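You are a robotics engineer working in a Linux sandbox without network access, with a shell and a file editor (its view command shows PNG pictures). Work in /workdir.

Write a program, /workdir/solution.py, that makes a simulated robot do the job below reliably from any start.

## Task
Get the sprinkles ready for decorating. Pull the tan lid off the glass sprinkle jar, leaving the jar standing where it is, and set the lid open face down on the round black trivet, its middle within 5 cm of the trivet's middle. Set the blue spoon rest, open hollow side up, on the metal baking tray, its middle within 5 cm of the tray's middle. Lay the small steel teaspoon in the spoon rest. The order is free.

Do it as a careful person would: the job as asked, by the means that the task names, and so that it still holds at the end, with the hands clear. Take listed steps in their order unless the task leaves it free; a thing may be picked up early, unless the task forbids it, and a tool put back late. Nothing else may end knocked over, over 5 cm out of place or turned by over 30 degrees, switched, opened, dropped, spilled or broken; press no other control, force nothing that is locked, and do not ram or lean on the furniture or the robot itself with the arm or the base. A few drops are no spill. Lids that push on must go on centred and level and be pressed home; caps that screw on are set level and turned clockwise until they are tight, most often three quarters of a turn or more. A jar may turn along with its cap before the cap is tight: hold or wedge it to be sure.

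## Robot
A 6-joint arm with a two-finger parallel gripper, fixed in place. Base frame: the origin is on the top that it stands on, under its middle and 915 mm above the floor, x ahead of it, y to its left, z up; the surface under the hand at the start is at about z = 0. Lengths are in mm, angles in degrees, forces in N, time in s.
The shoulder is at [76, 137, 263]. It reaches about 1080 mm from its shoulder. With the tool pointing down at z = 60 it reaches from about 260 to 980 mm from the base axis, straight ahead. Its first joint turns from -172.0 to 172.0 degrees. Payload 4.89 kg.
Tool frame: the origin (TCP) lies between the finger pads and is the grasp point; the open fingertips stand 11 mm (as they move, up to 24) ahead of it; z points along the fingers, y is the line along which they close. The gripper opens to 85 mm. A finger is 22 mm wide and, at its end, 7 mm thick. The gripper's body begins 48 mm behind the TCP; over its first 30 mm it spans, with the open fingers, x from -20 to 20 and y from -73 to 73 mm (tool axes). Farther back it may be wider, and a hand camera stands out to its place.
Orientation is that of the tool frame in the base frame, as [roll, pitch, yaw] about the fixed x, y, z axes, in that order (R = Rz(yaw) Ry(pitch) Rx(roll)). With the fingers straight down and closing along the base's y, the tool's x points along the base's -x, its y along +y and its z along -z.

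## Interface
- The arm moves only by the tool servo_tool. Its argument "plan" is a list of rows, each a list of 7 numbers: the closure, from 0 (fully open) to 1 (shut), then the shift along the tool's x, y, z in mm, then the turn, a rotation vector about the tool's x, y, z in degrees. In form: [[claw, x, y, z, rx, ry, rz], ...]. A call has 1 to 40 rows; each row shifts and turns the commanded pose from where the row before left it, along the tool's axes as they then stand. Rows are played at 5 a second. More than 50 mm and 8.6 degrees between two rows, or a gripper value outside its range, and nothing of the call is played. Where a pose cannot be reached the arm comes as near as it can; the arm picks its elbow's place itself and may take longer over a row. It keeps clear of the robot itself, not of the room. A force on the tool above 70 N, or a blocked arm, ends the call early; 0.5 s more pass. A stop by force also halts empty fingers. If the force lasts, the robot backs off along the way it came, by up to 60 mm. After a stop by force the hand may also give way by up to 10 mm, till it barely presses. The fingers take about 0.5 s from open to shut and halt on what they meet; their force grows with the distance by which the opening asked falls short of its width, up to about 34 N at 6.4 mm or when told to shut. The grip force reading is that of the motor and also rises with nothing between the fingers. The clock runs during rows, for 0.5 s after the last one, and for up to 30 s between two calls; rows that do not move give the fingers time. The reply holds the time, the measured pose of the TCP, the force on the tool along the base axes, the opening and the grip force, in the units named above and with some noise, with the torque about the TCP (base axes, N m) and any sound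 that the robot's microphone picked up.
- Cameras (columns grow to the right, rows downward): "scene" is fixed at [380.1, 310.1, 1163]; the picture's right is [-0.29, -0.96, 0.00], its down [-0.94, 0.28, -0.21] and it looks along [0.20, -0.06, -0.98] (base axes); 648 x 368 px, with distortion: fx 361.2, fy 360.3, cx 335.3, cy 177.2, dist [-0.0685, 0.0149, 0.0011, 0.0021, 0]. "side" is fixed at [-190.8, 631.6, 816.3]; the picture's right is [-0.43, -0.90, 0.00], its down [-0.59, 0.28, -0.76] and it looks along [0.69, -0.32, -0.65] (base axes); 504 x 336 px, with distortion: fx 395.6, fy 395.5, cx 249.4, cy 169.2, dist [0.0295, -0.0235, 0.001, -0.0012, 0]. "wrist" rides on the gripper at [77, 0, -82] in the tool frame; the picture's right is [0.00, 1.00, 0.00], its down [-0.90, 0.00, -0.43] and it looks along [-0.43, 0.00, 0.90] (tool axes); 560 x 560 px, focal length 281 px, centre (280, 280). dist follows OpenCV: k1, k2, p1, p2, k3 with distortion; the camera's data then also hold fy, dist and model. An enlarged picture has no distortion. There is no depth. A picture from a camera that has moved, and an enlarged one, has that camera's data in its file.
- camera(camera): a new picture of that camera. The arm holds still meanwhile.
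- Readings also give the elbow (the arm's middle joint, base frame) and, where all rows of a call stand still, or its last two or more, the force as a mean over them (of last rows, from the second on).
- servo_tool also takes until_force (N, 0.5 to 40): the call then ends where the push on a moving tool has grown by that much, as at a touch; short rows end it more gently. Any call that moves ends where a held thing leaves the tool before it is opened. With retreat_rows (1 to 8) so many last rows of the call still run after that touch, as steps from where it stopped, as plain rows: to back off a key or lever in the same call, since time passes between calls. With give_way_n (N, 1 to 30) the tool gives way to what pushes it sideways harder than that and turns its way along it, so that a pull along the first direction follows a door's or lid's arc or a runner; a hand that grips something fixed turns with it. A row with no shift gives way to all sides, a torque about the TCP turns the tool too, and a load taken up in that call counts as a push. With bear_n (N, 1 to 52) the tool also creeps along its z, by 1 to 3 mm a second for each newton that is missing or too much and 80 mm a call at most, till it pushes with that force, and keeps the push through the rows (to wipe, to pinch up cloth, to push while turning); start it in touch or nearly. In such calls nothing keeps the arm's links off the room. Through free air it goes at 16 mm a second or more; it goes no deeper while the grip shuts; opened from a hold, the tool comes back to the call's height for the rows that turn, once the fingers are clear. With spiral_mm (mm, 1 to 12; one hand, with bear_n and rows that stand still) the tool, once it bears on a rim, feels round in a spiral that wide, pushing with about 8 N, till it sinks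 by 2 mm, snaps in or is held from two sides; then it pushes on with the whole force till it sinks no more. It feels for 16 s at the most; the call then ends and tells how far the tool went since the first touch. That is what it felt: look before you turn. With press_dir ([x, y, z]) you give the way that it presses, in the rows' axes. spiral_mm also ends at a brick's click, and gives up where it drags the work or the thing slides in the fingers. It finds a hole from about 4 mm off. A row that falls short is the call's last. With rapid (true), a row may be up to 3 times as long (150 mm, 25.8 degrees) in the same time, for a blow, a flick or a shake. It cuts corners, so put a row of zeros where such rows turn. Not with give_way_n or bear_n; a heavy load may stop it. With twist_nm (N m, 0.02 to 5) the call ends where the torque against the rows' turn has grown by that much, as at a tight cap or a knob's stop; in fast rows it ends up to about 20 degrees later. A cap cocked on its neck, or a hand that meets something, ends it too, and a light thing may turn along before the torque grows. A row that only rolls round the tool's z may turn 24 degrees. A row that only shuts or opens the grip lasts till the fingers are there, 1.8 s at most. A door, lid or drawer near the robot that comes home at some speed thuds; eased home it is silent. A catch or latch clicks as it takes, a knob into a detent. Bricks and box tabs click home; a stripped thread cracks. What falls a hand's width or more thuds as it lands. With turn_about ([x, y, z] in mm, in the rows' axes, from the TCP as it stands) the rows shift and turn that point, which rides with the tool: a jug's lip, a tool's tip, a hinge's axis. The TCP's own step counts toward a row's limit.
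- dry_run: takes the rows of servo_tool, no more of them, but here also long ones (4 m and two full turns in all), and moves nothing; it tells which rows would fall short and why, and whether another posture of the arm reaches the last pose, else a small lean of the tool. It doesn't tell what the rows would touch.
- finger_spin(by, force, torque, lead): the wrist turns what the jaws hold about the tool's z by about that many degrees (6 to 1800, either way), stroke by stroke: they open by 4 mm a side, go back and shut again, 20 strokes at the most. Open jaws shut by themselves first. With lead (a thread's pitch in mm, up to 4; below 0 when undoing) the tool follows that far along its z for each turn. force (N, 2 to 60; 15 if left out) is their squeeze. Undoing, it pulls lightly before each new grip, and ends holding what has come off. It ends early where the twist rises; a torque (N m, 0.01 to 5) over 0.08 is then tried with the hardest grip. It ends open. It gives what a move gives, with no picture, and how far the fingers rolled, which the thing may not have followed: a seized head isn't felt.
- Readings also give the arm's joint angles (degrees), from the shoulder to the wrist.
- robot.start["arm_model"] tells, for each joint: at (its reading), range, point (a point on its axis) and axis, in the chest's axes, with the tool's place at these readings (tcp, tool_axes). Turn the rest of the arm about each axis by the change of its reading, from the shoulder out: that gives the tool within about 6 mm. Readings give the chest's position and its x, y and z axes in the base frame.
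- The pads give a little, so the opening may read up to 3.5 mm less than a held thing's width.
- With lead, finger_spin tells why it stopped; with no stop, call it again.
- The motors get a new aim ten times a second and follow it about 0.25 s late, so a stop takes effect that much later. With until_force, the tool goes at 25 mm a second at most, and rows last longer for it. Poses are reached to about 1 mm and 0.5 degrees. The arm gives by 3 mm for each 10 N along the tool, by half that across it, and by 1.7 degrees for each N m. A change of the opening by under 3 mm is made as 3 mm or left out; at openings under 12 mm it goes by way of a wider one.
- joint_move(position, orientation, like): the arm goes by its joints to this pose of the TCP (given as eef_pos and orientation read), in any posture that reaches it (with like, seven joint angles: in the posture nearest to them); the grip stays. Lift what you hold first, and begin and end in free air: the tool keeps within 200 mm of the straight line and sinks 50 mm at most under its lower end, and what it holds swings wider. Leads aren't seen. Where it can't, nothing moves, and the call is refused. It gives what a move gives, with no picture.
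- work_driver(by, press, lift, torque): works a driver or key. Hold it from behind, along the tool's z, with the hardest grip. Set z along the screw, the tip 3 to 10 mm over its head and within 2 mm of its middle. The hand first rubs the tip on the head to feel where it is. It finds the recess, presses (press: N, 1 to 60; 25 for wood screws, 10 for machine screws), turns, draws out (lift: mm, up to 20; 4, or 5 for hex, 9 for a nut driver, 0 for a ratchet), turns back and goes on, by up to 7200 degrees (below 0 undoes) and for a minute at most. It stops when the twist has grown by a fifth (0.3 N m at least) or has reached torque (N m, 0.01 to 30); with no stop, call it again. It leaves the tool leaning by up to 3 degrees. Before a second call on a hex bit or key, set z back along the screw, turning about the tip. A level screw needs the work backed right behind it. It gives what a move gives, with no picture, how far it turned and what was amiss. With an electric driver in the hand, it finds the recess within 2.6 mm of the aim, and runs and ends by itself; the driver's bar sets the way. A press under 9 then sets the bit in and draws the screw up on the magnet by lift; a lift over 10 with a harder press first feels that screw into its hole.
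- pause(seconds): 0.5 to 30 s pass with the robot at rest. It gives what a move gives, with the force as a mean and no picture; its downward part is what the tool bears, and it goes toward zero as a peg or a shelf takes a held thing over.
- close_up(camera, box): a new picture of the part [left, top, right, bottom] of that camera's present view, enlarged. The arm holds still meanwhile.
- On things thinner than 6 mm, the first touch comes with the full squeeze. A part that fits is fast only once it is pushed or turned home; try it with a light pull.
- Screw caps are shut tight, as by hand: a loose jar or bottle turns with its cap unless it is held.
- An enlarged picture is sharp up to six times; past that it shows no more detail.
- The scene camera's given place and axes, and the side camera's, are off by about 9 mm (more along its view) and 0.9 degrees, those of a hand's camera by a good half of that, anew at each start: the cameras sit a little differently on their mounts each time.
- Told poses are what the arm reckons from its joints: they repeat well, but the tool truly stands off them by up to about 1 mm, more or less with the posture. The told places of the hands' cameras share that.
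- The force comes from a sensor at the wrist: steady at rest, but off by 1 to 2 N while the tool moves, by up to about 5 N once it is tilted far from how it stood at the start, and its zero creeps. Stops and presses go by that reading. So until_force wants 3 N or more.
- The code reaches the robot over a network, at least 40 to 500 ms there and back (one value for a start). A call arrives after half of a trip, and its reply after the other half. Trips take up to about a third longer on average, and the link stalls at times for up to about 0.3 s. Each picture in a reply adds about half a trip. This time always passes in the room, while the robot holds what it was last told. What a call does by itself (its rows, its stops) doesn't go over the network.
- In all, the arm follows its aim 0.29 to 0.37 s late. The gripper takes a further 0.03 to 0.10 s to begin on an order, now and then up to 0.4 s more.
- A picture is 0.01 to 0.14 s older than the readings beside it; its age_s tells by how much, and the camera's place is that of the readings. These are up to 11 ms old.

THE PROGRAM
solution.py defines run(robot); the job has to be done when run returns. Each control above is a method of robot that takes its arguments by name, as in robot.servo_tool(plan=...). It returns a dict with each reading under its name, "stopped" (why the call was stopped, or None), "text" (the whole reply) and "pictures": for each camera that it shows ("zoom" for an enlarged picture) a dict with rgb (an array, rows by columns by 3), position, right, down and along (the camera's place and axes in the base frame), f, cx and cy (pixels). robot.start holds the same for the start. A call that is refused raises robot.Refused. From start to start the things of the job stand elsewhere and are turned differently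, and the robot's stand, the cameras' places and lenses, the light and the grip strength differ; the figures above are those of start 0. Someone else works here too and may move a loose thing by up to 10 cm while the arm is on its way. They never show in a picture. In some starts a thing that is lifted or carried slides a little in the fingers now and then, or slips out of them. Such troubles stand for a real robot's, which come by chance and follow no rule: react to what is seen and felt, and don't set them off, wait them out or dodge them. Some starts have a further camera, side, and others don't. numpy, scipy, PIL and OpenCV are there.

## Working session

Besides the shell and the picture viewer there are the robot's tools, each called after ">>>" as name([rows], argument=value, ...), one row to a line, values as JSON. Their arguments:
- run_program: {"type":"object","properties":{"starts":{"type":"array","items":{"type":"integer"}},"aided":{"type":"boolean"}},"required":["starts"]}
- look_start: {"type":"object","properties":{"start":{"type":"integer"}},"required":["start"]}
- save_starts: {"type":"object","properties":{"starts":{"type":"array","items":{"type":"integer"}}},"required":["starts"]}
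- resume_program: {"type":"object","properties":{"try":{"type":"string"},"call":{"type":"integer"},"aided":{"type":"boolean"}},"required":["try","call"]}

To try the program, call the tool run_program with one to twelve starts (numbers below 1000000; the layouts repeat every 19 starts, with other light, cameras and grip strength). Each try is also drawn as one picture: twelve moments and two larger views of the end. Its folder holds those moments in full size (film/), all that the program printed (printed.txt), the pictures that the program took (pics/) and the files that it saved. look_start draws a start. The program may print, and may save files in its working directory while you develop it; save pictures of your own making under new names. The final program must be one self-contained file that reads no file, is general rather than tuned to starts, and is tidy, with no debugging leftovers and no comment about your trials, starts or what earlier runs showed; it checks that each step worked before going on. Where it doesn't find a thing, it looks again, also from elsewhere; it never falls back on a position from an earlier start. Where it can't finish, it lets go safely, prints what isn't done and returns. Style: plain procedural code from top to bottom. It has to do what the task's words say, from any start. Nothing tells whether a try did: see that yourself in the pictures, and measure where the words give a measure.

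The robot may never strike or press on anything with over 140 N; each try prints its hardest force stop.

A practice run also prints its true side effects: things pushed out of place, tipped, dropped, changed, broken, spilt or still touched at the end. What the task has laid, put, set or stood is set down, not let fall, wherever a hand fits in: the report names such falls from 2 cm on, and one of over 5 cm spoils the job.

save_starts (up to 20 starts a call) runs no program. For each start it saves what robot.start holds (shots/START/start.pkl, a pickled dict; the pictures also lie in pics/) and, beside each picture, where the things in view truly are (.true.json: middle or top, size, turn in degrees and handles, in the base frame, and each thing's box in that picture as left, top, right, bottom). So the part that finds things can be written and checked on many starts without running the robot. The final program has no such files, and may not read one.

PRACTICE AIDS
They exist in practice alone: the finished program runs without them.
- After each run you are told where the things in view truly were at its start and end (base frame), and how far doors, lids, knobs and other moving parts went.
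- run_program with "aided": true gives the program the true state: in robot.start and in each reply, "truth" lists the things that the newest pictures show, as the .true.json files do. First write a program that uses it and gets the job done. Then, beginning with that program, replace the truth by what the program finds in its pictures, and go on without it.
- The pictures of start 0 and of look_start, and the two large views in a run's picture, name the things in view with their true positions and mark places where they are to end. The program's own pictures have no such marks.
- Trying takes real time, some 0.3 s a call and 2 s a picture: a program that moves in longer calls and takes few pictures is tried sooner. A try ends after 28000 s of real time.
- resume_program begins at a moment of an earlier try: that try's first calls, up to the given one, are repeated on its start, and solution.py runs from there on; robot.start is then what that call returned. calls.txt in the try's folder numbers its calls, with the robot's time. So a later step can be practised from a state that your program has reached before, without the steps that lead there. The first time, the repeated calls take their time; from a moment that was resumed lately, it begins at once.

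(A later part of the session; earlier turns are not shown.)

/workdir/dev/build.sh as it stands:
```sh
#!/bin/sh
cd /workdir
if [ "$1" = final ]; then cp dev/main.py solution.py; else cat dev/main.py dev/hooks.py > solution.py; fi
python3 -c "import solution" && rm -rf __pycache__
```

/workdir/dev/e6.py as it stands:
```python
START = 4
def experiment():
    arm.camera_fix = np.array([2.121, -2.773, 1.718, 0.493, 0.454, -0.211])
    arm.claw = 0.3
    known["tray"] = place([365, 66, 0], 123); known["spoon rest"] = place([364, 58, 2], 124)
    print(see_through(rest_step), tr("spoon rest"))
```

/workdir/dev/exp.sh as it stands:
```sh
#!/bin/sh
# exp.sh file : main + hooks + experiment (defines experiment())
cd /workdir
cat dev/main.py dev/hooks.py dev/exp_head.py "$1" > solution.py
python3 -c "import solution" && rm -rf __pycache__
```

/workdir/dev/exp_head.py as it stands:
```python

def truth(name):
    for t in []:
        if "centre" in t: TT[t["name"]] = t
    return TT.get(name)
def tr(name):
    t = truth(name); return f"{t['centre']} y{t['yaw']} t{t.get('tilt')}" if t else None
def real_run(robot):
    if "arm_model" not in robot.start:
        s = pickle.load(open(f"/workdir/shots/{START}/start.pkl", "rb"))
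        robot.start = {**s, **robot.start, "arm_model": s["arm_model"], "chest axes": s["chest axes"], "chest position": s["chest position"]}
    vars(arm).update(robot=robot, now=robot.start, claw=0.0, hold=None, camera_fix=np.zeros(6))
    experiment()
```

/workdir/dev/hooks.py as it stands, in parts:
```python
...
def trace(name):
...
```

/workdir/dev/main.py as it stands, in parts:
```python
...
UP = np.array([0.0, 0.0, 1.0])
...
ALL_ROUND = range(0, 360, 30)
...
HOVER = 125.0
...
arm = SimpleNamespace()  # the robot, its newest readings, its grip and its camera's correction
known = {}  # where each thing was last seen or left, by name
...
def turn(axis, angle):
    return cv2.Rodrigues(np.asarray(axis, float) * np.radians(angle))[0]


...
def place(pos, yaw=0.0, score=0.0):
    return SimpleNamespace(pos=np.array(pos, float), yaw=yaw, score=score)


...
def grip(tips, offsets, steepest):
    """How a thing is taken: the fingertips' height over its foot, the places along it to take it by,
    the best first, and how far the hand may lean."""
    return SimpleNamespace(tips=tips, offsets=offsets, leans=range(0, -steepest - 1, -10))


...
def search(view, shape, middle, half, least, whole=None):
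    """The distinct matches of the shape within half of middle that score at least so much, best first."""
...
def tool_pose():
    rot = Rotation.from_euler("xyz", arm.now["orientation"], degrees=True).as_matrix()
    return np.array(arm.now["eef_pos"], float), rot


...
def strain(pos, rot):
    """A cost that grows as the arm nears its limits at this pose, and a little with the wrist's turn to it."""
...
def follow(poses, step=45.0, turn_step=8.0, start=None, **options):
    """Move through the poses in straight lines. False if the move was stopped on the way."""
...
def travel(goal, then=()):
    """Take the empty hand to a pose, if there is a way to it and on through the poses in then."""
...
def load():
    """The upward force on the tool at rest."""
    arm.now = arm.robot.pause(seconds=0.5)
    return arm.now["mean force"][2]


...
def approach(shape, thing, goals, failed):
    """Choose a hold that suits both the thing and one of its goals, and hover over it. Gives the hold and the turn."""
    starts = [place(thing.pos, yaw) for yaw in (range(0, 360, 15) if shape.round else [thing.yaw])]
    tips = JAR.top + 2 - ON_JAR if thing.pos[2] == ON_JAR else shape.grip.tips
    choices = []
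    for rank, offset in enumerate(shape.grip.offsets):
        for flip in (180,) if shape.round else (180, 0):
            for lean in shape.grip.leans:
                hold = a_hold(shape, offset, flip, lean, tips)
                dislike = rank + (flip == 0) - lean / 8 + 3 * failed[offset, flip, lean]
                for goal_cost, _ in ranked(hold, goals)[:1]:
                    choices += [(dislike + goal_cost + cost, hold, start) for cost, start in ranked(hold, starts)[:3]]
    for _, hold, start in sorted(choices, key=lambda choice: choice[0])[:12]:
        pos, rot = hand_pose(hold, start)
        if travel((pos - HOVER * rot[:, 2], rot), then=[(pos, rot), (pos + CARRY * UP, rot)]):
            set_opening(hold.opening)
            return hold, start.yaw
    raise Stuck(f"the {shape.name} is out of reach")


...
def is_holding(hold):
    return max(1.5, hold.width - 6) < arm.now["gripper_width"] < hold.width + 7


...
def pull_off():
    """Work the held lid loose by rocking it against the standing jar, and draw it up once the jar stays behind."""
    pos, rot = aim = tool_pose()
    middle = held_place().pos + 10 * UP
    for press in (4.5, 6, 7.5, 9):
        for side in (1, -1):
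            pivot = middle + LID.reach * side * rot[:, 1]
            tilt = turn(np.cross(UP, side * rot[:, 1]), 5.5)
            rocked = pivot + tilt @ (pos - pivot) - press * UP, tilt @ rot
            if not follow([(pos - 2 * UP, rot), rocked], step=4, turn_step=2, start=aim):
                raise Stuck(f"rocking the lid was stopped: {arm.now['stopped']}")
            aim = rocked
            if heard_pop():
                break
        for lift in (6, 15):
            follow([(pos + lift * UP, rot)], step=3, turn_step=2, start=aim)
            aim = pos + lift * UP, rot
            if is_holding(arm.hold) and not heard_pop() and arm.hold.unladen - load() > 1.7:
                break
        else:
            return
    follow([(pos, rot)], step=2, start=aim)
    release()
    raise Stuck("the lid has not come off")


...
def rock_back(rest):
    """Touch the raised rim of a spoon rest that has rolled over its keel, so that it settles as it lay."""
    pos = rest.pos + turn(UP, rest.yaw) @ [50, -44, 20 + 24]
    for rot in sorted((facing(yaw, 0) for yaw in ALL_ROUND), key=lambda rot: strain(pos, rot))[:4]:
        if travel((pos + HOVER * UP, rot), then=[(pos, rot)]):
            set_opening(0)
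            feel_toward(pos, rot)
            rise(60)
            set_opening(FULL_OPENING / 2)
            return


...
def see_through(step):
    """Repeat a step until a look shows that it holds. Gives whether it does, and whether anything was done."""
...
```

```bash
cd /workdir; cat > dev/e7.py <<'E'
START = 9
ANGLE = 5.5
PRESSES = (9, 11, 13, 15, 17)
def experiment():
    arm.claw = 1.0
    load()
    pos, rot = aim = tool_pose()
    lid = np.array([*truth("lid")["centre"][:2], 85.0])
    across = rot[:, 1]
    out = []
    def show(tag):
        n = arm.now
        F = np.array(n["force"]); M = np.array(n["wrist_torque"]) - np.cross([0, 0, -0.023], F)
        out.append(f"{tag} z{n['eef_pos'][2]-pos[2]:.1f} p{F[2]:.1f} h{F @ across:.1f} M{M @ np.cross(UP, across):.2f} t{truth('lid')['tilt']}/{truth('sprinkle jar')['tilt']} dz{truth('lid')['centre'][2]-n['eef_pos'][2]:.0f} {n.get('heard') or ''}")
        return "pop" in str(n.get("heard"))
    def rocked(a, press):
        side = np.sign(a)
        pivot = lid + 10 * UP + 35 * side * across
        tilt = turn(np.cross(UP, across), a)
        return pivot + tilt @ (pos - pivot) - press * UP, tilt @ rot
    try:
      for PRESS in PRESSES:
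        for a in (ANGLE, -ANGLE):
            to = rocked(a, PRESS)
            follow([(pos - 2 * UP, rot), to], step=4, turn_step=2.1, start=aim); aim = to
            if show(f"{PRESS}/{a}:"): return
        up = pos + 6 * UP, rot
        follow([up], step=3, turn_step=2, start=aim); aim = up
        if show("raise"): return
        out.append("\n")
    finally:
        follow([(pos + 15 * UP, rot)], step=3, turn_step=2, start=aim); load()
        print(" | ".join(out)); print(tr("sprinkle jar"))
E
dev/exp.sh dev/e7.py
```

```text
(no output)
```

>>> resume_program(try="035_start218", call=26, aided=true)

```text
start 218: the program ran to its end; ended at 67 s after 11 calls; force stops 0; side effects: sprinkle jar/cap is still touched; picture: runs/036_start218/film.png
truly, at the start (base frame, mm): sprinkle jar middle [931.0, -94.0, 47.0], turned 103.0 degrees; lid middle [931.0, -94.0, 97.0], turned 103.0 degrees; trivet top [335.0, 139.0, 19.0], turned -52.0 degrees; spoon rest middle [293.0, -262.0, 14.0], turned -128.0 degrees; baking sheet top [742.0, -309.0, 4.0], turned -129.0 degrees; teaspoon middle [940.0, 49.0, 7.0], turned 135.0 degrees
truly, at the end (base frame, mm): sprinkle jar middle [929.0, -94.0, 47.0], turned 101.0 degrees; lid middle [931.0, -94.0, 116.0], turned 102.0 degrees; trivet top [335.0, 139.0, 19.0], turned -52.0 degrees; spoon rest middle [293.0, -262.0, 14.0], turned -128.0 degrees; baking sheet top [742.0, -309.0, 4.0], turned -129.0 degrees; teaspoon middle [940.0, 49.0, 7.0], turned 135.0 degrees; wafer bowl middle [785.0, 64.0, 34.0], turned 135.0 degrees; tongs middle [1138.0, 14.0, 15.0], turned -132.0 degrees; baking tray middle [742.0, -309.0, 9.0], turned -129.0 degrees; dipping fork middle [1078.0, 124.0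, 6.0], turned -141.0 degrees; plain pretzel middle [972.0, 213.0, 10.0], turned -150.0 degrees; plain pretzel middle [933.0, 250.0, 10.0], turned 25.0 degrees; pretzel plate middle [972.0, 251.0, 10.0], turned 135.0 degrees; plain pretzel middle [1012.0, 251.0, 10.0], turned 155.0 degrees; plain pretzel middle [972.0, 288.0, 10.0], turned -85.0 degrees
9/5.5: z0.2 p9.6 h5.2 M-0.72 t2/2 dz-16  | 9/-5.5: z-0.8 p7.8 h-4.0 M0.64 t3/3 dz-14  | raise z5.4 p-2.6 h0.3 M0.07 t1/1 dz-14  | 
 | 11/5.5: z-1.4 p9.1 h4.7 M-0.66 t3/3 dz-13  | 11/-5.5: z-2.1 p8.9 h-4.0 M0.77 t4/3 dz-12  | raise z5.4 p-2.7 h-0.1 M-0.00 t1/1 dz-13  | 
 | 13/5.5: z-2.2 p11.7 h4.5 M-0.79 t4/4 dz-12  | 13/-5.5: z-1.4 p13.6 h-1.8 M0.52 t5/2 dz-12 pop
[929.0, -94.0, 47.0] y101.0 t0
```

```bash
cd /workdir; dev/build.sh; cat > dev/t_rock.py <<'E'
import sys,glob,re
for d in sorted(glob.glob('/workdir/runs/'+sys.argv[1]+'*')):
    out=[];on=False;goes=0
    for l in open(d+'/trace.txt'):
        if ' take (lid' in l and '85.0]' in l[:60] and '-> True' in l: on=True; cur=[]
        elif 'pull_off' in l and on:
            on=False; goes+=1
            if goes<=2: out.append(' '.join(cur)+(' X' if 'RAISED' in l else ' ok'))
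        elif on and 'servo_tool' in l:
            f=re.search(r'F\[(.*?)\] M\[(.*?)\]',l); F=[float(x) for x in f[1].split(',')]
            if F[2]>1.5 or 'pop' in l: cur.append(f"{F[2]:.0f}"+('P' if 'pop' in l else ''))
    print(d[-12:],goes,' | '.join(out))
E
python3 dev/t_rock.py 03[135]
```

```text
/031_start10 1 4 6P ok
/031_start11 1 4 4 -1P ok
/031_start12 1 5 6 -1P ok
/031_start13 1 8 6P ok
/031_start14 1 8 8P ok
/031_start15 1 8P 2 ok
/031_start16 1 4 5 -1P ok
/031_start17 1 6P ok
/031_start18 1 5 6 5 8P ok
s/031_start9 1 6 5 -1P ok
033_start190 1 3 5 -2P ok
033_start191 2 9P 8 6 5 6 8 7 X | 6 5 -2P ok
033_start192 1 8 5 7 6 9 7 -1P ok
033_start193 1 3 3 2 3 -1P ok
033_start194 1 5 4 6 4 -0P ok
033_start195 2 8 4 7 5 9 6 11 8 X | 7 7P ok
033_start196 1 6 6P ok
033_start197 1 6 3 7P ok
033_start198 1 2 -2P ok
033_start202 1 4 4 5 6P ok
033_start203 1 3 3 -2P ok
033_start204 1 5 2 5P ok
035_start209 1 5 6P ok
035_start210 1 4 3 4 4 7 5 -1P ok
035_start211 2 6 6 8 8 10 10 14 11 X | 8 9 -1P ok
035_start213 1 7 7 7 7 -1P ok
035_start216 1 6 4 10P ok
035_start218 12 4 5 5 6 6 6 8 7 X | 6 4 6 7 9 8 10 9 X
035_start219 1 9 4 9 8 12 9 1P ok
035_start220 1 6 4 -1P ok
035_start224 1 10P ok
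035_start225 1 5 5P ok
035_start226 1 5 7P ok
035_start227 1 5P ok
```

```bash
cd /workdir; python3 - <<'E'
p='/workdir/dev/main.py'; s=open(p).read()
def rep(a,b):
    global s
    assert s.count(a)==1,(s.count(a),a); s=s.replace(a,b)
rep("for press in (4.5, 6, 7.5, 9):","for press in (4.5, 6.5, 8.5, 11, 13.5):")
rep('''    for rank, offset in enumerate(shape.grip.offsets):
''','''    for offset in shape.grip.offsets:
''')
rep("dislike = rank + (flip == 0) - lean / 8 + 3 * failed[offset, flip, lean]",
    "dislike = abs(offset - shape.grip.offsets[0]) / 7 + (flip == 0) - lean / 8 + 3 * failed[offset, flip, lean]")
rep('''    return max(1.5, hold.width - 6) < arm.now["gripper_width"] < hold.width + 7''',
    '''    least = 1.5 if hold.shape.small else hold.width - 6  # the teaspoon may turn on edge between the fingers
    return least < arm.now["gripper_width"] < hold.width + 7''')
rep('''    pos = rest.pos + turn(UP, rest.yaw) @ [50, -44, 20 + 24]
    for rot in sorted((facing(yaw, 0) for yaw in ALL_ROUND), key=lambda rot: strain(pos, rot))[:4]:
        if travel((pos + HOVER * UP, rot), then=[(pos, rot)]):
''','''    rim = rest.pos + turn(UP, rest.yaw) @ [50, -44, 0]
    touches = [SimpleNamespace(offset=0, flip=0, lean=lean, tips=19, ahead=24) for lean in (0, -15, -30)]
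    for pos, rot in (hand_pose(touch, spot) for touch in touches for spot in easiest(touch, rim)):
        if travel((pos + HOVER * UP, rot), then=[(pos, rot)]):
''' if False else '''    rim = rest.pos + turn(UP, rest.yaw) @ [50, -44, 0]
    poses = [hand_pose(SimpleNamespace(offset=0, flip=0, lean=lean, tips=19, ahead=24), place(rim, yaw))
             for lean in (0, -15, -30) for yaw in ALL_ROUND]
    for pos, rot in sorted(poses, key=lambda pose: strain(*pose) + 3 * abs(pose[1][2, 0]))[:20]:
        if travel((pos + HOVER * UP, rot), then=[(pos, rot)]):
''')
open(p,'w').write(s)
E
python3 - <<'E'
import pickle
def fix(d): return pickle.load(open(f'/workdir/runs/{d}/log.pkl','rb'))[20]['fix'].round(3).tolist()
open('/workdir/dev/e6.py','w').write(f'''START = 7
def experiment():
    arm.camera_fix = np.array({fix("035_start216")})
    arm.claw = 0.3
    known["tray"] = place([315, -145, 0], 47); known["spoon rest"] = place([310, -155, 2], 227)
    print(see_through(rest_step), tr("spoon rest"))
''')
open('/workdir/dev/e8.py','w').write(f'''START = 4
def experiment():
    arm.camera_fix = np.array({fix("035_start213")})
    arm.claw = 0.3
    known["tray"] = place([365, 66, 0], 123); known["spoon rest"] = place([366, 72, 2], 123); known["trivet"] = place([12, 316, 0])
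    known["jar"] = place([765, 107, 0]); known["wafer bowl"] = place([537, 311, 0]); known["teaspoon"] = place([639, 343, 1], 319)
    print(see_through(spoon_step), tr("teaspoon"), tr("wafer bowl"))
''')
E
grep " 21[2-5]\.[0-9] s" runs/035_start216/calls.txt; echo; grep " 2[45][0-9]\.[0-9] s" runs/035_start213/calls.txt; dev/exp.sh dev/e6.py
```

```text
159 212.0 s servo_tool
160 213.3 s servo_tool
161 214.4 s servo_tool
162 214.6 s dry_run

196 240.7 s servo_tool
197 241.7 s servo_tool
198 241.9 s camera
199 243.3 s close_up
200 244.5 s dry_run
201 250.7 s servo_tool
202 251.9 s servo_tool
203 252.1 s camera
204 253.5 s close_up
205 255.5 s servo_tool
206 259.8 s servo_tool
```

>>> resume_program(try="035_start216", call=161, aided=true)

```text
start 216: the program ran to its end; ended at 240 s after 21 calls; force stops 0; side effects: none; picture: runs/037_start216/film.png
truly, at the start (base frame, mm): sprinkle jar middle [491.0, -379.0, 47.0], turned -65.0 degrees; lid middle [491.0, -379.0, 97.0], turned -65.0 degrees; trivet top [537.0, 272.0, 18.0], turned -49.0 degrees; spoon rest middle [231.0, 214.0, 14.0], turned -51.0 degrees; baking sheet top [315.0, -145.0, 4.0], turned 47.0 degrees; teaspoon middle [580.0, -410.0, 7.0], turned 45.0 degrees; tongs middle [544.0, -608.0, 15.0], turned 138.0 degrees; wafer bowl middle [594.0, -255.0, 34.0], turned 45.0 degrees; dipping fork middle [654.0, -548.0, 6.0], turned 129.0 degrees; baking tray middle [315.0, -145.0, 9.0], turned 47.0 degrees
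truly, at the end (base frame, mm): sprinkle jar middle [490.0, -379.0, 47.0], turned -64.0 degrees; lid middle [536.0, 272.0, 31.0], turned 10.0 degrees; trivet top [537.0, 272.0, 18.0], turned -49.0 degrees; spoon rest middle [307.0, -153.0, 18.0], turned -133.0 degrees; baking sheet top [315.0, -145.0, 4.0], turned 47.0 degrees; teaspoon middle [580.0, -410.0, 7.0], turned 45.0 degrees; baking tray middle [315.0, -145.0, 9.0], turned 47.0 degrees; wafer bowl middle [594.0, -255.0, 34.0], turned 45.0 degrees
(True, True) [307.0, -153.0, 18.0] y-133.0 t0
```

```bash
cd /workdir; dev/exp.sh dev/e8.py
```

```text
(no output)
```

>>> resume_program(try="035_start213", call=202, aided=true)

```text
start 213: the program ran to its end; ended at 327 s after 45 calls; force stops 0; side effects: none; picture: runs/038_start213/film.png
truly, at the start (base frame, mm): sprinkle jar middle [766.0, 105.0, 47.0], turned -123.0 degrees; lid middle [766.0, 105.0, 97.0], turned -123.0 degrees; trivet top [12.0, 316.0, 19.0], turned -13.0 degrees; spoon rest middle [324.0, -322.0, 14.0], turned -118.0 degrees; baking sheet top [365.0, 66.0, 4.0], turned 123.0 degrees; teaspoon middle [588.0, 427.0, 7.0], turned -39.0 degrees; wafer bowl middle [537.0, 311.0, 34.0], turned 135.0 degrees; baking tray middle [365.0, 66.0, 9.0], turned 123.0 degrees; plain pretzel middle [293.0, 487.0, 31.0], turned 137.0 degrees; plain pretzel middle [286.0, 493.0, 35.0], turned 23.0 degrees; plain pretzel middle [277.0, 493.0, 39.0], turned 150.0 degrees; plain pretzel middle [301.0, 495.0, 23.0], turned -107.0 degrees; plain pretzel middle [294.0, 486.0, 18.0], turned -8.0 degrees; plain pretzel middle [319.0, 527.0, 40.0], turned -111.0 degrees; plain pretzel middle [315.0, 518.0, 28.0],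 turned 65.0 degrees; plain pretzel middle [292.0, 484.0, 9.0], turned 155.0 degrees
truly, at the end (base frame, mm): sprinkle jar middle [765.0, 109.0, 47.0], turned -123.0 degrees; lid middle [12.0, 317.0, 32.0], turned -49.0 degrees; trivet top [12.0, 316.0, 19.0], turned -13.0 degrees; spoon rest middle [366.0, 72.0, 18.0], turned 122.0 degrees; baking sheet top [365.0, 66.0, 4.0], turned 123.0 degrees; teaspoon middle [364.0, 84.0, 22.0], turned 120.0 degrees; baking tray middle [365.0, 66.0, 9.0], turned 123.0 degrees; wafer bowl middle [537.0, 311.0, 34.0], turned 135.0 degrees; plain pretzel middle [293.0, 487.0, 31.0], turned 137.0 degrees
(True, True) [364.0, 84.0, 22.0] y120.0 t26 [537.0, 311.0, 34.0] y135.0 t0
```

```bash
cd /workdir; grep "approach\|take \|PLAN\| T teas\|feel_tow" runs/038_start213/trace.txt | sed 's/, (\[.*-> / -> /' | cut -c1-150 | head -24; dev/build.sh; cat > dev/t_sum.py <<'E'
import sys,glob,re,pickle
for d in sorted(glob.glob('/workdir/runs/'+sys.argv[1]+'*')):
    t=open(d+'/trace.txt').read(); T={}
    for e in pickle.load(open(d+'/log.pkl','rb')):
        for x in e['truth'] or []:
            if 'centre' in x: T[x['name']]=x
    ap=re.findall(r'approach \((\w+).*?hold\((.*?),[^,]*\)',t)
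    print(d[-12:],t.strip().splitlines()[-1].split()[0],'tilts',[T.get(n,{}).get('tilt') for n in ('sprinkle jar','lid','spoon rest','teaspoon')],'rock',t.count(' rock_back '),' '.join(a[0]+':'+b for a,b in ap))
E
python3 dev/t_sum.py 035 | cut -c1-220
```

```text
 281.7 approach (teaspoon, [640.0, 342.4, 1.0] y320 s0.64 -> (hold(10,0,-40,1.5), 319.92) [0.1s]
 292.4 feel_toward ([656.5, 328.5, 28.0], R) -> 0.62 [0.0s]
 295.5 take (teaspoon, [640.0, 342.4, 1.0] y320 s0.64 -> True [2.7s]
 295.5 PLAN 50 high 0 [(646, 343, 44, -40), (645, 307, 44, -73), (642, 231, 48, -80), (639, 143, 44, -80), (606, 116, 44, -57), (563, 111, 44, -26), (
            T teaspoon [645.0, 342.0, 49.0] t11 off [-0.5, -0.0, -1.7] foot 44
            T teaspoon [644.0, 285.0, 50.0] t11 off [-0.6, 0.7, -1.9] foot 45
            T teaspoon [638.0, 161.0, 54.0] t11 off [-0.8, 0.2, -1.4] foot 48
            T teaspoon [597.0, 115.0, 49.0] t11 off [-0.7, -0.2, -1.4] foot 43
            T teaspoon [537.0, 106.0, 58.0] t11 off [-0.6, -0.8, -1.3] foot 52
            T teaspoon [478.0, 100.0, 58.0] t11 off [0.1, -0.6, -1.2] foot 52
            T teaspoon [419.0, 90.0, 58.0] t11 off [0.7, -0.5, -1.5] foot 53
            T teaspoon [359.0, 84.0, 58.0] t10 off [0.9, -0.3, -0.9] foot 52
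            T teaspoon [360.0, 83.0, 43.0] t11 off [1.2, -0.5, -1.1] foot 37
            T teaspoon [360.0, 83.0, 24.0] t10 off [1.0, 0.4, -1.7] foot 19
 318.1 feel_toward ([348.1, 100.6, 46.0], R) -> 0.53 [0.0s]
            T teaspoon [363.0, 84.0, 22.0] t18 off [4.1, 1.3, -3.7] foot 19
035_start209 254.8 tilts [0, 0, 0, 26] rock 0 l:0,180,-10 l:0,180,-10 s:-25,180,0 t:-12,180,0
035_start210 219.8 tilts [0, 0, 0, 26] rock 0 l:0,180,-20 s:-25,180,0 t:-24,180,-20
035_start211 420.9 tilts [0, 0, 0, 26] rock 1 l:0,180,-20 l:0,180,-20 s:-25,0,0 s:-25,0,0 s:-25,0,0 s:-25,0,0 t:-12,0,0 t:-12,0,0 t:-24,180,-20
035_start213 601.6 tilts [0, 1, 0, 26] rock 0 l:0,180,0 s:-25,180,0 t:-24,180,-30 t:-24,180,-30 t:46,0,-10 t:46,0,-20 t:46,0,-30 t:46,0,-40 t:46,0,-40 t:46,0,-40 t:46,0,-40 t:46,0,-30 t:46,0,-40
035_start216 338.9 tilts [0, 0, 16, 21] rock 6 l:0,180,0 s:-25,180,-20 s:-25,180,-20 s:-25,180,-30 s:-40,180,-30 s:-40,180,-20 t:0,0,-20
035_start218 947.0 tilts [0, 1, 0, 26] rock 0 l:0,180,0 l:0,180,0 l:0,180,0 l:0,180,0 l:0,180,0 l:0,180,0 l:0,180,0 l:0,180,0 l:0,180,0 l:0,180,0 s:-25,180,0 t:-12,180,0 l:0,180,0 l:0,180,0
035_start219 346.5 tilts [0, 1, 0, 169] rock 0 l:0,180,-20 s:-25,180,0 t:46,0,-30 t:-12,180,0 t:-12,180,0
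035_start220 219.0 tilts [0, 0, 0, 26] rock 0 l:0,180,-20 s:-25,180,0 t:-24,180,-20
035_start224 209.8 tilts [0, 0, 0, 26] rock 0 l:0,180,-30 s:-25,180,0 t:46,180,0
035_start225 241.8 tilts [0, 0, 0, 26] rock 0 l:0,180,-10 s:-25,180,0 s:-25,180,0 s:-25,180,0 t:-12,180,0
035_start226 187.0 tilts [0, 0, 0, 26] rock 0 l:0,180,-20 s:-25,180,0 t:-12,180,0
035_start227 188.2 tilts [0, 0, 0, 26] rock 0 l:0,180,-20 s:-25,180,0 t:-12,180,0
```

View /workdir/runs/035_start219/film.png

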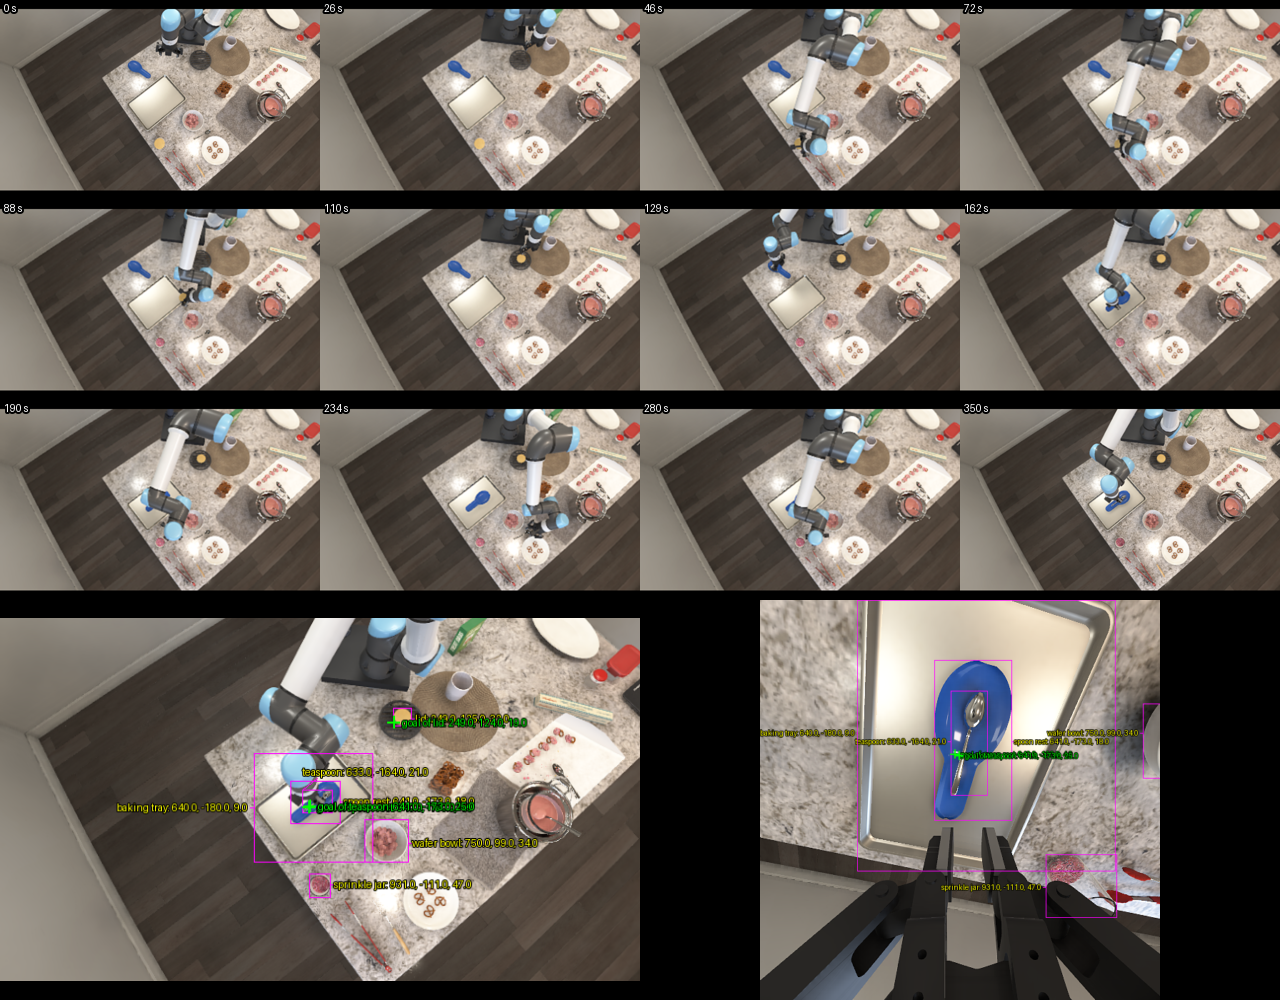

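>>> run_program(starts=[228,229,230,231,232,233,234,235,236,237,238,239], aided=true)

```text
start 228: the program ran to its end; ended at 265 s after 202 calls; force stops 0; side effects: none; picture: runs/039_start228/film.png
truly, at the start (base frame, mm): sprinkle jar middle [739.0, 558.0, 47.0], turned 115.0 degrees; lid middle [739.0, 558.0, 97.0], turned 115.0 degrees; trivet top [216.0, 250.0, 18.0], turned -88.0 degrees; spoon rest middle [797.0, -76.0, 14.0], turned -63.0 degrees; baking sheet top [653.0, 315.0, 4.0], turned -176.0 degrees; teaspoon middle [630.0, 650.0, 7.0], turned -180.0 degrees
truly, at the end (base frame, mm): sprinkle jar middle [741.0, 559.0, 47.0], turned 116.0 degrees; lid middle [215.0, 249.0, 31.0], turned -145.0 degrees; trivet top [216.0, 250.0, 18.0], turned -88.0 degrees; spoon rest middle [659.0, 319.0, 18.0], turned -178.0 degrees; baking sheet top [653.0, 315.0, 4.0], turned -176.0 degrees; teaspoon middle [646.0, 320.0, 22.0], turned -178.0 degrees; baking tray middle [653.0, 315.0, 9.0], turned -176.0 degrees; wafer bowl middle [510.0, 550.0, 34.0], turned -180.0 degrees
Done.

start 229: the program ran to its end; ended at 448 s after 314 calls; force stops 0; side effects: none; picture: runs/039_start229/film.png
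truly, at the start (base frame, mm): sprinkle jar middle [720.0, 57.0, 47.0], turned -87.0 degrees; lid middle [720.0, 57.0, 97.0], turned -87.0 degrees; trivet top [129.0, 234.0, 18.0], turned 102.0 degrees; spoon rest middle [330.0, -287.0, 14.0], turned 101.0 degrees; baking sheet top [440.0, -11.0, 4.0], turned 135.0 degrees; teaspoon middle [759.0, 128.0, 7.0], turned -45.0 degrees; baking tray middle [440.0, -11.0, 9.0], turned 135.0 degrees
truly, at the end (base frame, mm): sprinkle jar middle [720.0, 54.0, 47.0], turned -87.0 degrees; lid middle [129.0, 234.0, 31.0], turned -24.0 degrees; trivet top [129.0, 234.0, 18.0], turned 102.0 degrees; spoon rest middle [439.0, -4.0, 18.0], turned 134.0 degrees; baking sheet top [440.0, -11.0, 4.0], turned 135.0 degrees; teaspoon middle [435.0, 9.0, 20.0], turned 129.0 degrees; baking tray middle [440.0, -11.0, 9.0], turned 135.0 degrees; wafer bowl middle [608.0, 240.0, 34.0], turned 135.0 degrees
a move was stopped: stopped in row 7: the held thing left the tool; the commanded pose is now the measured one
a move was stopped: stopped in row 7: the held thing left the tool; the commanded pose is now the measured one
Done.

start 230: the program ran to its end; ended at 212 s after 150 calls; force stops 0; side effects: none; picture: runs/039_start230/film.png
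truly, at the start (base frame, mm): sprinkle jar middle [827.0, -89.0, 47.0], turned -167.0 degrees; lid middle [827.0, -89.0, 97.0], turned -167.0 degrees; trivet top [260.0, -86.0, 18.0], turned 128.0 degrees; spoon rest middle [507.0, -555.0, 14.0], turned -72.0 degrees; baking sheet top [640.0, -251.0, 4.0], turned 137.0 degrees; teaspoon middle [905.0, 14.0, 7.0], turned 135.0 degrees; trivet middle [260.0, -86.0, 9.0], turned 128.0 degrees; baking tray middle [640.0, -251.0, 9.0], turned 137.0 degrees; plain pretzel middle [489.0, 210.0, 39.0], turned 150.0 degrees; wafer bowl middle [750.0, 28.0, 34.0], turned 135.0 degrees; plain pretzel middle [505.0, 204.0, 31.0], turned 137.0 degrees; plain pretzel middle [498.0, 210.0, 35.0], turned 23.0 degrees; plain pretzel middle [506.0, 204.0, 18.0], turned -8.0 degrees; plain pretzel middle [504.0, 201.0, 9.0], turned 155.0 degrees; plain pretzel middle [513.0, 213.0, 23.0], turned -107.0 degrees; pretzel bag middle [475.0, 244.0, 49.0]
truly, at the end (base frame, mm): sprinkle jar middle [826.0, -91.0, 47.0], turned -167.0 degrees; lid middle [259.0, -84.0, 31.0], turned -168.0 degrees; trivet top [260.0, -86.0, 18.0], turned 128.0 degrees; spoon rest middle [636.0, -246.0, 18.0], turned -44.0 degrees; baking sheet top [640.0, -251.0, 4.0], turned 137.0 degrees; teaspoon middle [643.0, -256.0, 22.0], turned -44.0 degrees; baking tray middle [640.0, -251.0, 9.0], turned 137.0 degrees; wafer bowl middle [750.0, 28.0, 34.0], turned 135.0 degrees
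Done.

start 231: the program ran to its end; ended at 217 s after 169 calls; force stops 0; side effects: none; picture: runs/039_start231/film.png
truly, at the start (base frame, mm): sprinkle jar middle [882.0, -150.0, 47.0], turned -104.0 degrees; lid middle [882.0, -150.0, 97.0], turned -104.0 degrees; trivet top [416.0, 29.0, 18.0], turned 27.0 degrees; spoon rest middle [505.0, -600.0, 14.0], turned -6.0 degrees; baking sheet top [643.0, -308.0, 4.0], turned -60.0 degrees; teaspoon middle [905.0, 14.0, 7.0], turned 135.0 degrees; pretzel bag middle [475.0, 244.0, 49.0]; plain pretzel middle [531.0, 244.0, 40.0], turned -111.0 degrees; plain pretzel middle [489.0, 210.0, 39.0], turned 150.0 degrees; plain pretzel middle [528.0, 246.0, 34.0], turned -160.0 degrees; plain pretzel middle [498.0, 210.0, 35.0], turned 23.0 degrees; plain pretzel middle [496.0, 266.0, 31.0], turned -117.0 degrees; plain pretzel middle [467.0, 233.0, 32.0], turned -147.0 degrees; plain pretzel middle [505.0, 204.0, 31.0], turned 137.0 degrees; plain pretzel middle [527.0, 235.0, 28.0], turned 65.0 degrees; plain pretzel middle [430.0, 249.0, 37.0], turned -112.0 degrees
truly, at the end (base frame, mm): sprinkle jar middle [885.0, -151.0, 47.0], turned -103.0 degrees; lid middle [416.0, 28.0, 31.0], turned -103.0 degrees; trivet top [416.0, 29.0, 18.0], turned 27.0 degrees; spoon rest middle [644.0, -309.0, 18.0], turned 120.0 degrees; baking sheet top [643.0, -308.0, 4.0], turned -60.0 degrees; teaspoon middle [638.0, -297.0, 22.0], turned 116.0 degrees; baking tray middle [643.0, -308.0, 9.0], turned -60.0 degrees; wafer bowl middle [750.0, 28.0, 34.0], turned 135.0 degrees
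truly, parts that move: first island drawer slides from 0 (shut) to 420 (open) mm: 0 at the start, 0 to 0 on the way, 0 at the end
Done.

start 232: the program ran to its end; ended at 355 s after 260 calls; force stops 0; side effects: none; picture: runs/039_start232/film.png
truly, at the start (base frame, mm): sprinkle jar middle [766.0, 105.0, 47.0], turned -123.0 degrees; lid middle [766.0, 105.0, 97.0], turned -123.0 degrees; trivet top [12.0, 316.0, 19.0], turned -13.0 degrees; spoon rest middle [324.0, -322.0, 14.0], turned -118.0 degrees; baking sheet top [365.0, 66.0, 4.0], turned 123.0 degrees; teaspoon middle [588.0, 427.0, 7.0], turned -39.0 degrees; baking tray middle [365.0, 66.0, 9.0], turned 123.0 degrees; wafer bowl middle [537.0, 311.0, 34.0], turned 135.0 degrees
truly, at the end (base frame, mm): sprinkle jar middle [764.0, 110.0, 47.0], turned -123.0 degrees; lid middle [12.0, 315.0, 32.0], turned -48.0 degrees; trivet top [12.0, 316.0, 19.0], turned -13.0 degrees; spoon rest middle [355.0, 70.0, 18.0], turned 123.0 degrees; baking sheet top [365.0, 66.0, 4.0], turned 123.0 degrees; teaspoon middle [350.0, 84.0, 22.0], turned 125.0 degrees; baking tray middle [365.0, 66.0, 9.0], turned 123.0 degrees; wafer bowl middle [537.0, 311.0, 34.0], turned 135.0 degrees
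Done.

start 233: the program ran to its end; ended at 217 s after 157 calls; force stops 0; side effects: none; picture: runs/039_start233/film.png
truly, at the start (base frame, mm): sprinkle jar middle [921.0, -165.0, 47.0], turned 18.0 degrees; lid middle [921.0, -165.0, 97.0], turned 18.0 degrees; trivet top [249.0, -16.0, 18.0], turned -44.0 degrees; spoon rest middle [287.0, -334.0, 14.0], turned -176.0 degrees; baking sheet top [677.0, -346.0, 4.0], turned 136.0 degrees; teaspoon middle [905.0, 14.0, 7.0], turned 135.0 degrees; plain pretzel middle [489.0, 210.0, 39.0], turned 150.0 degrees; plain pretzel middle [498.0, 210.0, 35.0], turned 23.0 degrees; pretzel bag middle [475.0, 244.0, 49.0]; plain pretzel middle [505.0, 204.0, 31.0], turned 137.0 degrees; plain pretzel middle [506.0, 204.0, 18.0], turned -8.0 degrees; plain pretzel middle [467.0, 233.0, 32.0], turned -147.0 degrees; plain pretzel middle [513.0, 213.0, 23.0], turned -107.0 degrees; plain pretzel middle [531.0, 244.0, 40.0], turned -111.0 degrees; plain pretzel middle [430.0, 249.0, 37.0], turned -112.0 degrees; plain pretzel middle [504.0, 201.0, 9.0], turned 155.0 degrees
truly, at the end (base frame, mm): sprinkle jar middle [915.0, -164.0, 47.0], turned 18.0 degrees; lid middle [247.0, -15.0, 31.0], turned -72.0 degrees; trivet top [249.0, -16.0, 18.0], turned -44.0 degrees; spoon rest middle [675.0, -339.0, 18.0], turned 136.0 degrees; baking sheet top [677.0, -346.0, 4.0], turned 136.0 degrees; teaspoon middle [666.0, -330.0, 22.0], turned 134.0 degrees; baking tray middle [677.0, -346.0, 9.0], turned 136.0 degrees; wafer bowl middle [750.0, 28.0, 34.0], turned 135.0 degrees
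Done.

start 234: the program ran to its end; ended at 255 s after 177 calls; force stops 0; side effects: none; picture: runs/039_start234/film.png
truly, at the start (base frame, mm): sprinkle jar middle [744.0, 547.0, 47.0], turned 21.0 degrees; lid middle [744.0, 547.0, 97.0], turned 21.0 degrees; trivet top [285.0, 168.0, 18.0], turned -155.0 degrees; spoon rest middle [639.0, -78.0, 14.0], turned 137.0 degrees; baking sheet top [630.0, 275.0, 4.0], turned -178.0 degrees; teaspoon middle [630.0, 650.0, 7.0], turned -180.0 degrees; baking tray middle [630.0, 275.0, 9.0], turned -178.0 degrees; trivet middle [285.0, 168.0, 9.0], turned -155.0 degrees; wafer bowl middle [510.0, 550.0, 34.0], turned -180.0 degrees
truly, at the end (base frame, mm): sprinkle jar middle [741.0, 544.0, 47.0], turned 21.0 degrees; lid middle [285.0, 169.0, 31.0], turned -79.0 degrees; trivet top [285.0, 168.0, 18.0], turned -155.0 degrees; spoon rest middle [622.0, 278.0, 18.0], turned -178.0 degrees; baking sheet top [630.0, 275.0, 4.0], turned -178.0 degrees; teaspoon middle [619.0, 280.0, 22.0], turned -179.0 degrees; baking tray middle [630.0, 275.0, 9.0], turned -178.0 degrees; wafer bowl middle [510.0, 550.0, 34.0], turned -180.0 degrees; trivet middle [285.0, 168.0, 9.0], turned -155.0 degrees
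a move was stopped: stopped in row 4: the held thing left the tool; the commanded pose is now the measured one
Done.

start 235: the program ran to its end; ended at 198 s after 156 calls; force stops 0; side effects: none; picture: runs/039_start235/film.png
truly, at the start (base frame, mm): sprinkle jar middle [491.0, -379.0, 47.0], turned -65.0 degrees; lid middle [491.0, -379.0, 97.0], turned -65.0 degrees; trivet top [537.0, 272.0, 18.0], turned -49.0 degrees; spoon rest middle [231.0, 214.0, 14.0], turned -51.0 degrees; baking sheet top [315.0, -145.0, 4.0], turned 47.0 degrees; teaspoon middle [580.0, -410.0, 7.0], turned 45.0 degrees; wafer bowl middle [594.0, -255.0, 34.0], turned 45.0 degrees; baking tray middle [315.0, -145.0, 9.0], turned 47.0 degrees
truly, at the end (base frame, mm): sprinkle jar middle [491.0, -379.0, 47.0], turned -65.0 degrees; lid middle [537.0, 272.0, 31.0], turned 10.0 degrees; trivet top [537.0, 272.0, 18.0], turned -49.0 degrees; spoon rest middle [315.0, -149.0, 18.0], turned -134.0 degrees; baking sheet top [315.0, -145.0, 4.0], turned 47.0 degrees; teaspoon middle [306.0, -152.0, 22.0], turned -135.0 degrees; baking tray middle [315.0, -145.0, 9.0], turned 47.0 degrees; wafer bowl middle [594.0, -255.0, 34.0], turned 45.0 degrees
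Done.

start 236: the program ran to its end; ended at 578 s after 500 calls; force stops 0; side effects: none; picture: runs/039_start236/film.png
truly, at the start (base frame, mm): sprinkle jar middle [909.0, -114.0, 47.0], turned 91.0 degrees; lid middle [909.0, -114.0, 97.0], turned 91.0 degrees; trivet top [263.0, -31.0, 18.0], turned -41.0 degrees; spoon rest middle [412.0, -327.0, 14.0], turned 125.0 degrees; baking sheet top [675.0, -216.0, 4.0], turned 137.0 degrees; teaspoon middle [940.0, 49.0, 7.0], turned 135.0 degrees; trivet middle [263.0, -31.0, 9.0], turned -41.0 degrees
truly, at the end (base frame, mm): sprinkle jar middle [909.0, -112.0, 47.0], turned 89.0 degrees; lid middle [260.0, -31.0, 31.0], turned -34.0 degrees; trivet top [263.0, -31.0, 18.0], turned -41.0 degrees; spoon rest middle [669.0, -209.0, 18.0], turned 138.0 degrees; baking sheet top [675.0, -216.0, 4.0], turned 137.0 degrees; teaspoon middle [659.0, -199.0, 22.0], turned 137.0 degrees; baking tray middle [675.0, -216.0, 9.0], turned 137.0 degrees; wafer bowl middle [785.0, 64.0, 34.0], turned 135.0 degrees
truly, parts that move: parchment box lid turns from 0 (shut) to 150 (open) degrees: -0 at the start, -0 to -0 on the way, -0 at the end; dial turns from 0 (shut) to 355 (open) degrees: 0 at the start, 0 to 0 on the way, 0 at the end
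the teaspoon was not found
a move was stopped: stopped in row 4: the held thing left the tool; the commanded pose is now the measured one
Done.

start 237: the program ran to its end; ended at 210 s after 165 calls; force stops 0; side effects: none; picture: runs/039_start237/film.png
truly, at the start (base frame, mm): sprinkle jar middle [931.0, -94.0, 47.0], turned 103.0 degrees; lid middle [931.0, -94.0, 97.0], turned 103.0 degrees; trivet top [335.0, 139.0, 19.0], turned -52.0 degrees; spoon rest middle [293.0, -262.0, 14.0], turned -128.0 degrees; baking sheet top [742.0, -309.0, 4.0], turned -129.0 degrees; teaspoon middle [940.0, 49.0, 7.0], turned 135.0 degrees; baking tray middle [742.0, -309.0, 9.0], turned -129.0 degrees
truly, at the end (base frame, mm): sprinkle jar middle [930.0, -89.0, 47.0], turned 102.0 degrees; lid middle [333.0, 138.0, 32.0], turned 117.0 degrees; trivet top [335.0, 139.0, 19.0], turned -52.0 degrees; spoon rest middle [734.0, -311.0, 18.0], turned -130.0 degrees; baking sheet top [742.0, -309.0, 4.0], turned -129.0 degrees; teaspoon middle [724.0, -321.0, 22.0], turned -130.0 degrees; baking tray middle [742.0, -309.0, 9.0], turned -129.0 degrees; wafer bowl middle [785.0, 64.0, 34.0], turned 135.0 degrees
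Done.

start 238: the program ran to its end; ended at 278 s after 216 calls; force stops 0; side effects: none; picture: runs/039_start238/film.png
truly, at the start (base frame, mm): sprinkle jar middle [935.0, -112.0, 47.0], turned -8.0 degrees; lid middle [935.0, -112.0, 97.0], turned -8.0 degrees; trivet top [249.0, 124.0, 19.0], turned -80.0 degrees; spoon rest middle [400.0, -355.0, 14.0], turned -118.0 degrees; baking sheet top [640.0, -180.0, 4.0], turned 137.0 degrees; teaspoon middle [843.0, 185.0, 7.0], turned 124.0 degrees
truly, at the end (base frame, mm): sprinkle jar middle [934.0, -110.0, 47.0], turned -9.0 degrees; lid middle [250.0, 124.0, 31.0], turned -97.0 degrees; trivet top [249.0, 124.0, 19.0], turned -80.0 degrees; spoon rest middle [639.0, -172.0, 18.0], turned 137.0 degrees; baking sheet top [640.0, -180.0, 4.0], turned 137.0 degrees; teaspoon middle [630.0, -161.0, 22.0], turned 136.0 degrees; baking tray middle [640.0, -180.0, 9.0], turned 137.0 degrees; wafer bowl middle [750.0, 99.0, 34.0], turned 135.0 degrees
the lid has not come off
Done.

start 239: the program ran to its end; ended at 200 s after 161 calls; force stops 0; side effects: none; picture: runs/039_start239/film.png
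truly, at the start (base frame, mm): sprinkle jar middle [933.0, -127.0, 47.0], turned -30.0 degrees; lid middle [933.0, -127.0, 97.0], turned -30.0 degrees; trivet top [292.0, -111.0, 18.0], turned -112.0 degrees; spoon rest middle [413.0, -457.0, 14.0], turned -173.0 degrees; baking sheet top [640.0, -251.0, 4.0], turned 137.0 degrees; teaspoon middle [868.0, 88.0, 7.0], turned 130.0 degrees; trivet middle [292.0, -111.0, 9.0], turned -112.0 degrees; baking tray middle [640.0, -251.0, 9.0], turned 137.0 degrees; wafer bowl middle [750.0, 28.0, 34.0], turned 135.0 degrees
truly, at the end (base frame, mm): sprinkle jar middle [932.0, -127.0, 47.0], turned -30.0 degrees; lid middle [293.0, -111.0, 31.0], turned -140.0 degrees; trivet top [292.0, -111.0, 18.0], turned -112.0 degrees; spoon rest middle [640.0, -246.0, 18.0], turned 136.0 degrees; baking sheet top [640.0, -251.0, 4.0], turned 137.0 degrees; teaspoon middle [631.0, -235.0, 22.0], turned 137.0 degrees; baking tray middle [640.0, -251.0, 9.0], turned 137.0 degrees; wafer bowl middle [750.0, 28.0, 34.0], turned 135.0 degrees; trivet middle [292.0, -111.0, 9.0], turned -112.0 degrees
Done.
```

```bash
cd /workdir; python3 dev/t_sum.py 039 | cut -c1-200; python3 dev/t_rock.py 039; grep "search (view, teaspoon\|locate (teas" runs/039_start236/trace.txt | sed 's/search (view, teaspoon, //' | cut -c1-190 | head -24
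```

```text
039_start228 262.8 tilts [0, 0, 0, 26] rock 0 l:0,180,-10 l:0,180,-10 s:-25,180,0 s:-25,180,0 t:-12,180,0
039_start229 444.9 tilts [0, 0, 0, 148] rock 0 l:0,180,-20 l:0,180,-20 s:-25,180,0 s:-25,180,0 s:-25,180,0 t:-24,180,-20 t:-12,180,0
039_start230 210.0 tilts [0, 0, 0, 26] rock 0 l:0,180,-20 s:-25,0,0 t:-12,0,0
039_start231 215.3 tilts [0, 0, 0, 26] rock 0 l:0,180,0 s:-25,180,0 t:-12,180,0
039_start232 352.1 tilts [0, 1, 0, 26] rock 0 l:0,180,0 l:0,180,0 s:-25,180,0 t:-12,180,-40
039_start233 214.2 tilts [0, 0, 0, 26] rock 0 l:0,180,-30 s:-25,180,0 t:-12,180,0
039_start234 251.8 tilts [0, 0, 0, 26] rock 0 l:0,180,-10 s:-25,180,0 s:-25,180,0 t:-12,180,0
039_start235 196.1 tilts [0, 0, 0, 26] rock 0 l:0,180,0 s:-25,180,-20 t:0,0,-20
039_start236 576.1 tilts [0, 0, 0, 26] rock 1 l:0,180,-30 l:0,180,-30 s:-25,180,0 s:-25,180,0 s:-25,180,0 t:-12,180,0 t:-12,180,0
039_start237 208.5 tilts [0, 1, 0, 26] rock 0 l:0,180,0 s:-25,180,0 t:-12,180,0
039_start238 276.4 tilts [0, 0, 0, 26] rock 0 l:0,180,-20 l:0,180,-20 s:-25,180,0 t:-12,180,0
039_start239 198.2 tilts [0, 0, 0, 26] rock 0 l:0,180,-20 s:-25,180,0 t:-12,180,-20
039_start228 1 3 4P ok
039_start229 1 5P ok
039_start230 1 7P ok
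039_start231 1 7 4 8 4 11 11P ok
039_start232 1 5 5 7 8 8 8 11 12 -1P ok
039_start233 1 5 3 0P ok
039_start234 1 8 5 8 6 -1P ok
039_start235 1 8P ok
039_start236 1 5 2 7P ok
039_start237 1 4 4 6 5 -1P ok
039_start238 2 9 5 10 8 12 11 15 13 16 13 X | 8 8P ok
039_start239 1 4 2 3 4P ok
 185.2 [667.8, -210.5, 2.0], 110) -> () [0.8s]
 190.3 [907.9, -113.3, 0.0], 260) -> ([1073.6, -140.4, 1.0] y215 s0.26) [1.5s]
 190.3 [1073.6, -140.4, 1.0], 25) -> () [0.6s]
 194.4 [828.9, -43.4, 0.0], 260) -> ([929.8, -211.3, 1.0] y173 s0.38, [886.4, -155.3, 1.0] y87 s0.28, [840.9, -185.5, 1.0] y332 s0.25) [1.8s]
 194.4 [929.8, -211.3, 1.0], 25) -> () [0.7s]
 194.4 [886.4, -155.3, 1.0], 25) -> () [0.7s]
 194.4 [840.9, -185.5, 1.0], 25) -> () [0.6s]
 200.9 [789.4, -256.5, 0.0], 260) -> ([616.0, -345.2, 1.0] y325 s0.31, [648.8, -358.3, 1.0] y143 s0.26) [1.5s]
 200.9 [616.0, -345.2, 1.0], 25) -> () [0.6s]
 200.9 [648.8, -358.3, 1.0], 25) -> () [0.6s]
 208.0 [811.9, 172.6, 0.0], 260) -> ([940.7, 50.2, 1.0] y136 s0.35, [774.2, 116.0, 1.0] y334 s0.28, [688.5, -23.7, 1.0] y296 s0.26) [1.7s]
 208.0 [940.7, 50.2, 1.0], 25) -> ([941.3, 49.7, 1.0] y136 s0.44) [0.7s]
 208.0 [774.2, 116.0, 1.0], 25) -> () [0.6s]
 208.0 [688.5, -23.7, 1.0], 25) -> () [0.7s]
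 215.0 [579.2, -30.4, 0.0], 260) -> () [1.7s]
 219.8 [529.9, -235.9, 0.0], 260) -> ([496.6, -124.0, 1.0] y236 s0.38, [526.1, -92.2, 1.0] y235 s0.34, [452.5, -169.9, 1.0] y60 s0.30) [2.1s]
 219.8 [496.6, -124.0, 1.0], 25) -> () [0.6s]
 219.8 [526.1, -92.2, 1.0], 25) -> () [0.6s]
 219.8 [452.5, -169.9, 1.0], 25) -> () [0.6s]
 226.4 [696.1, -452.1, 0.0], 260) -> () [1.8s]
 233.3 [551.6, 179.2, 0.0], 260) -> () [1.5s]
 238.2 [739.5, 376.8, 0.0], 260) -> () [1.7s]
 246.3 [410.1, -410.1, 0.0], 260) -> () [1.7s]
 251.8 [330.0, 0.0, 0.0], 260) -> ([213.3, -54.7, 1.0] y120 s0.43, [261.6, -107.7, 1.0] y157 s0.31, [247.3, -74.9, 1.0] y330 s0.30, [277.6, -12.6, 1.0] y300 s0.28) [2.0s]
```

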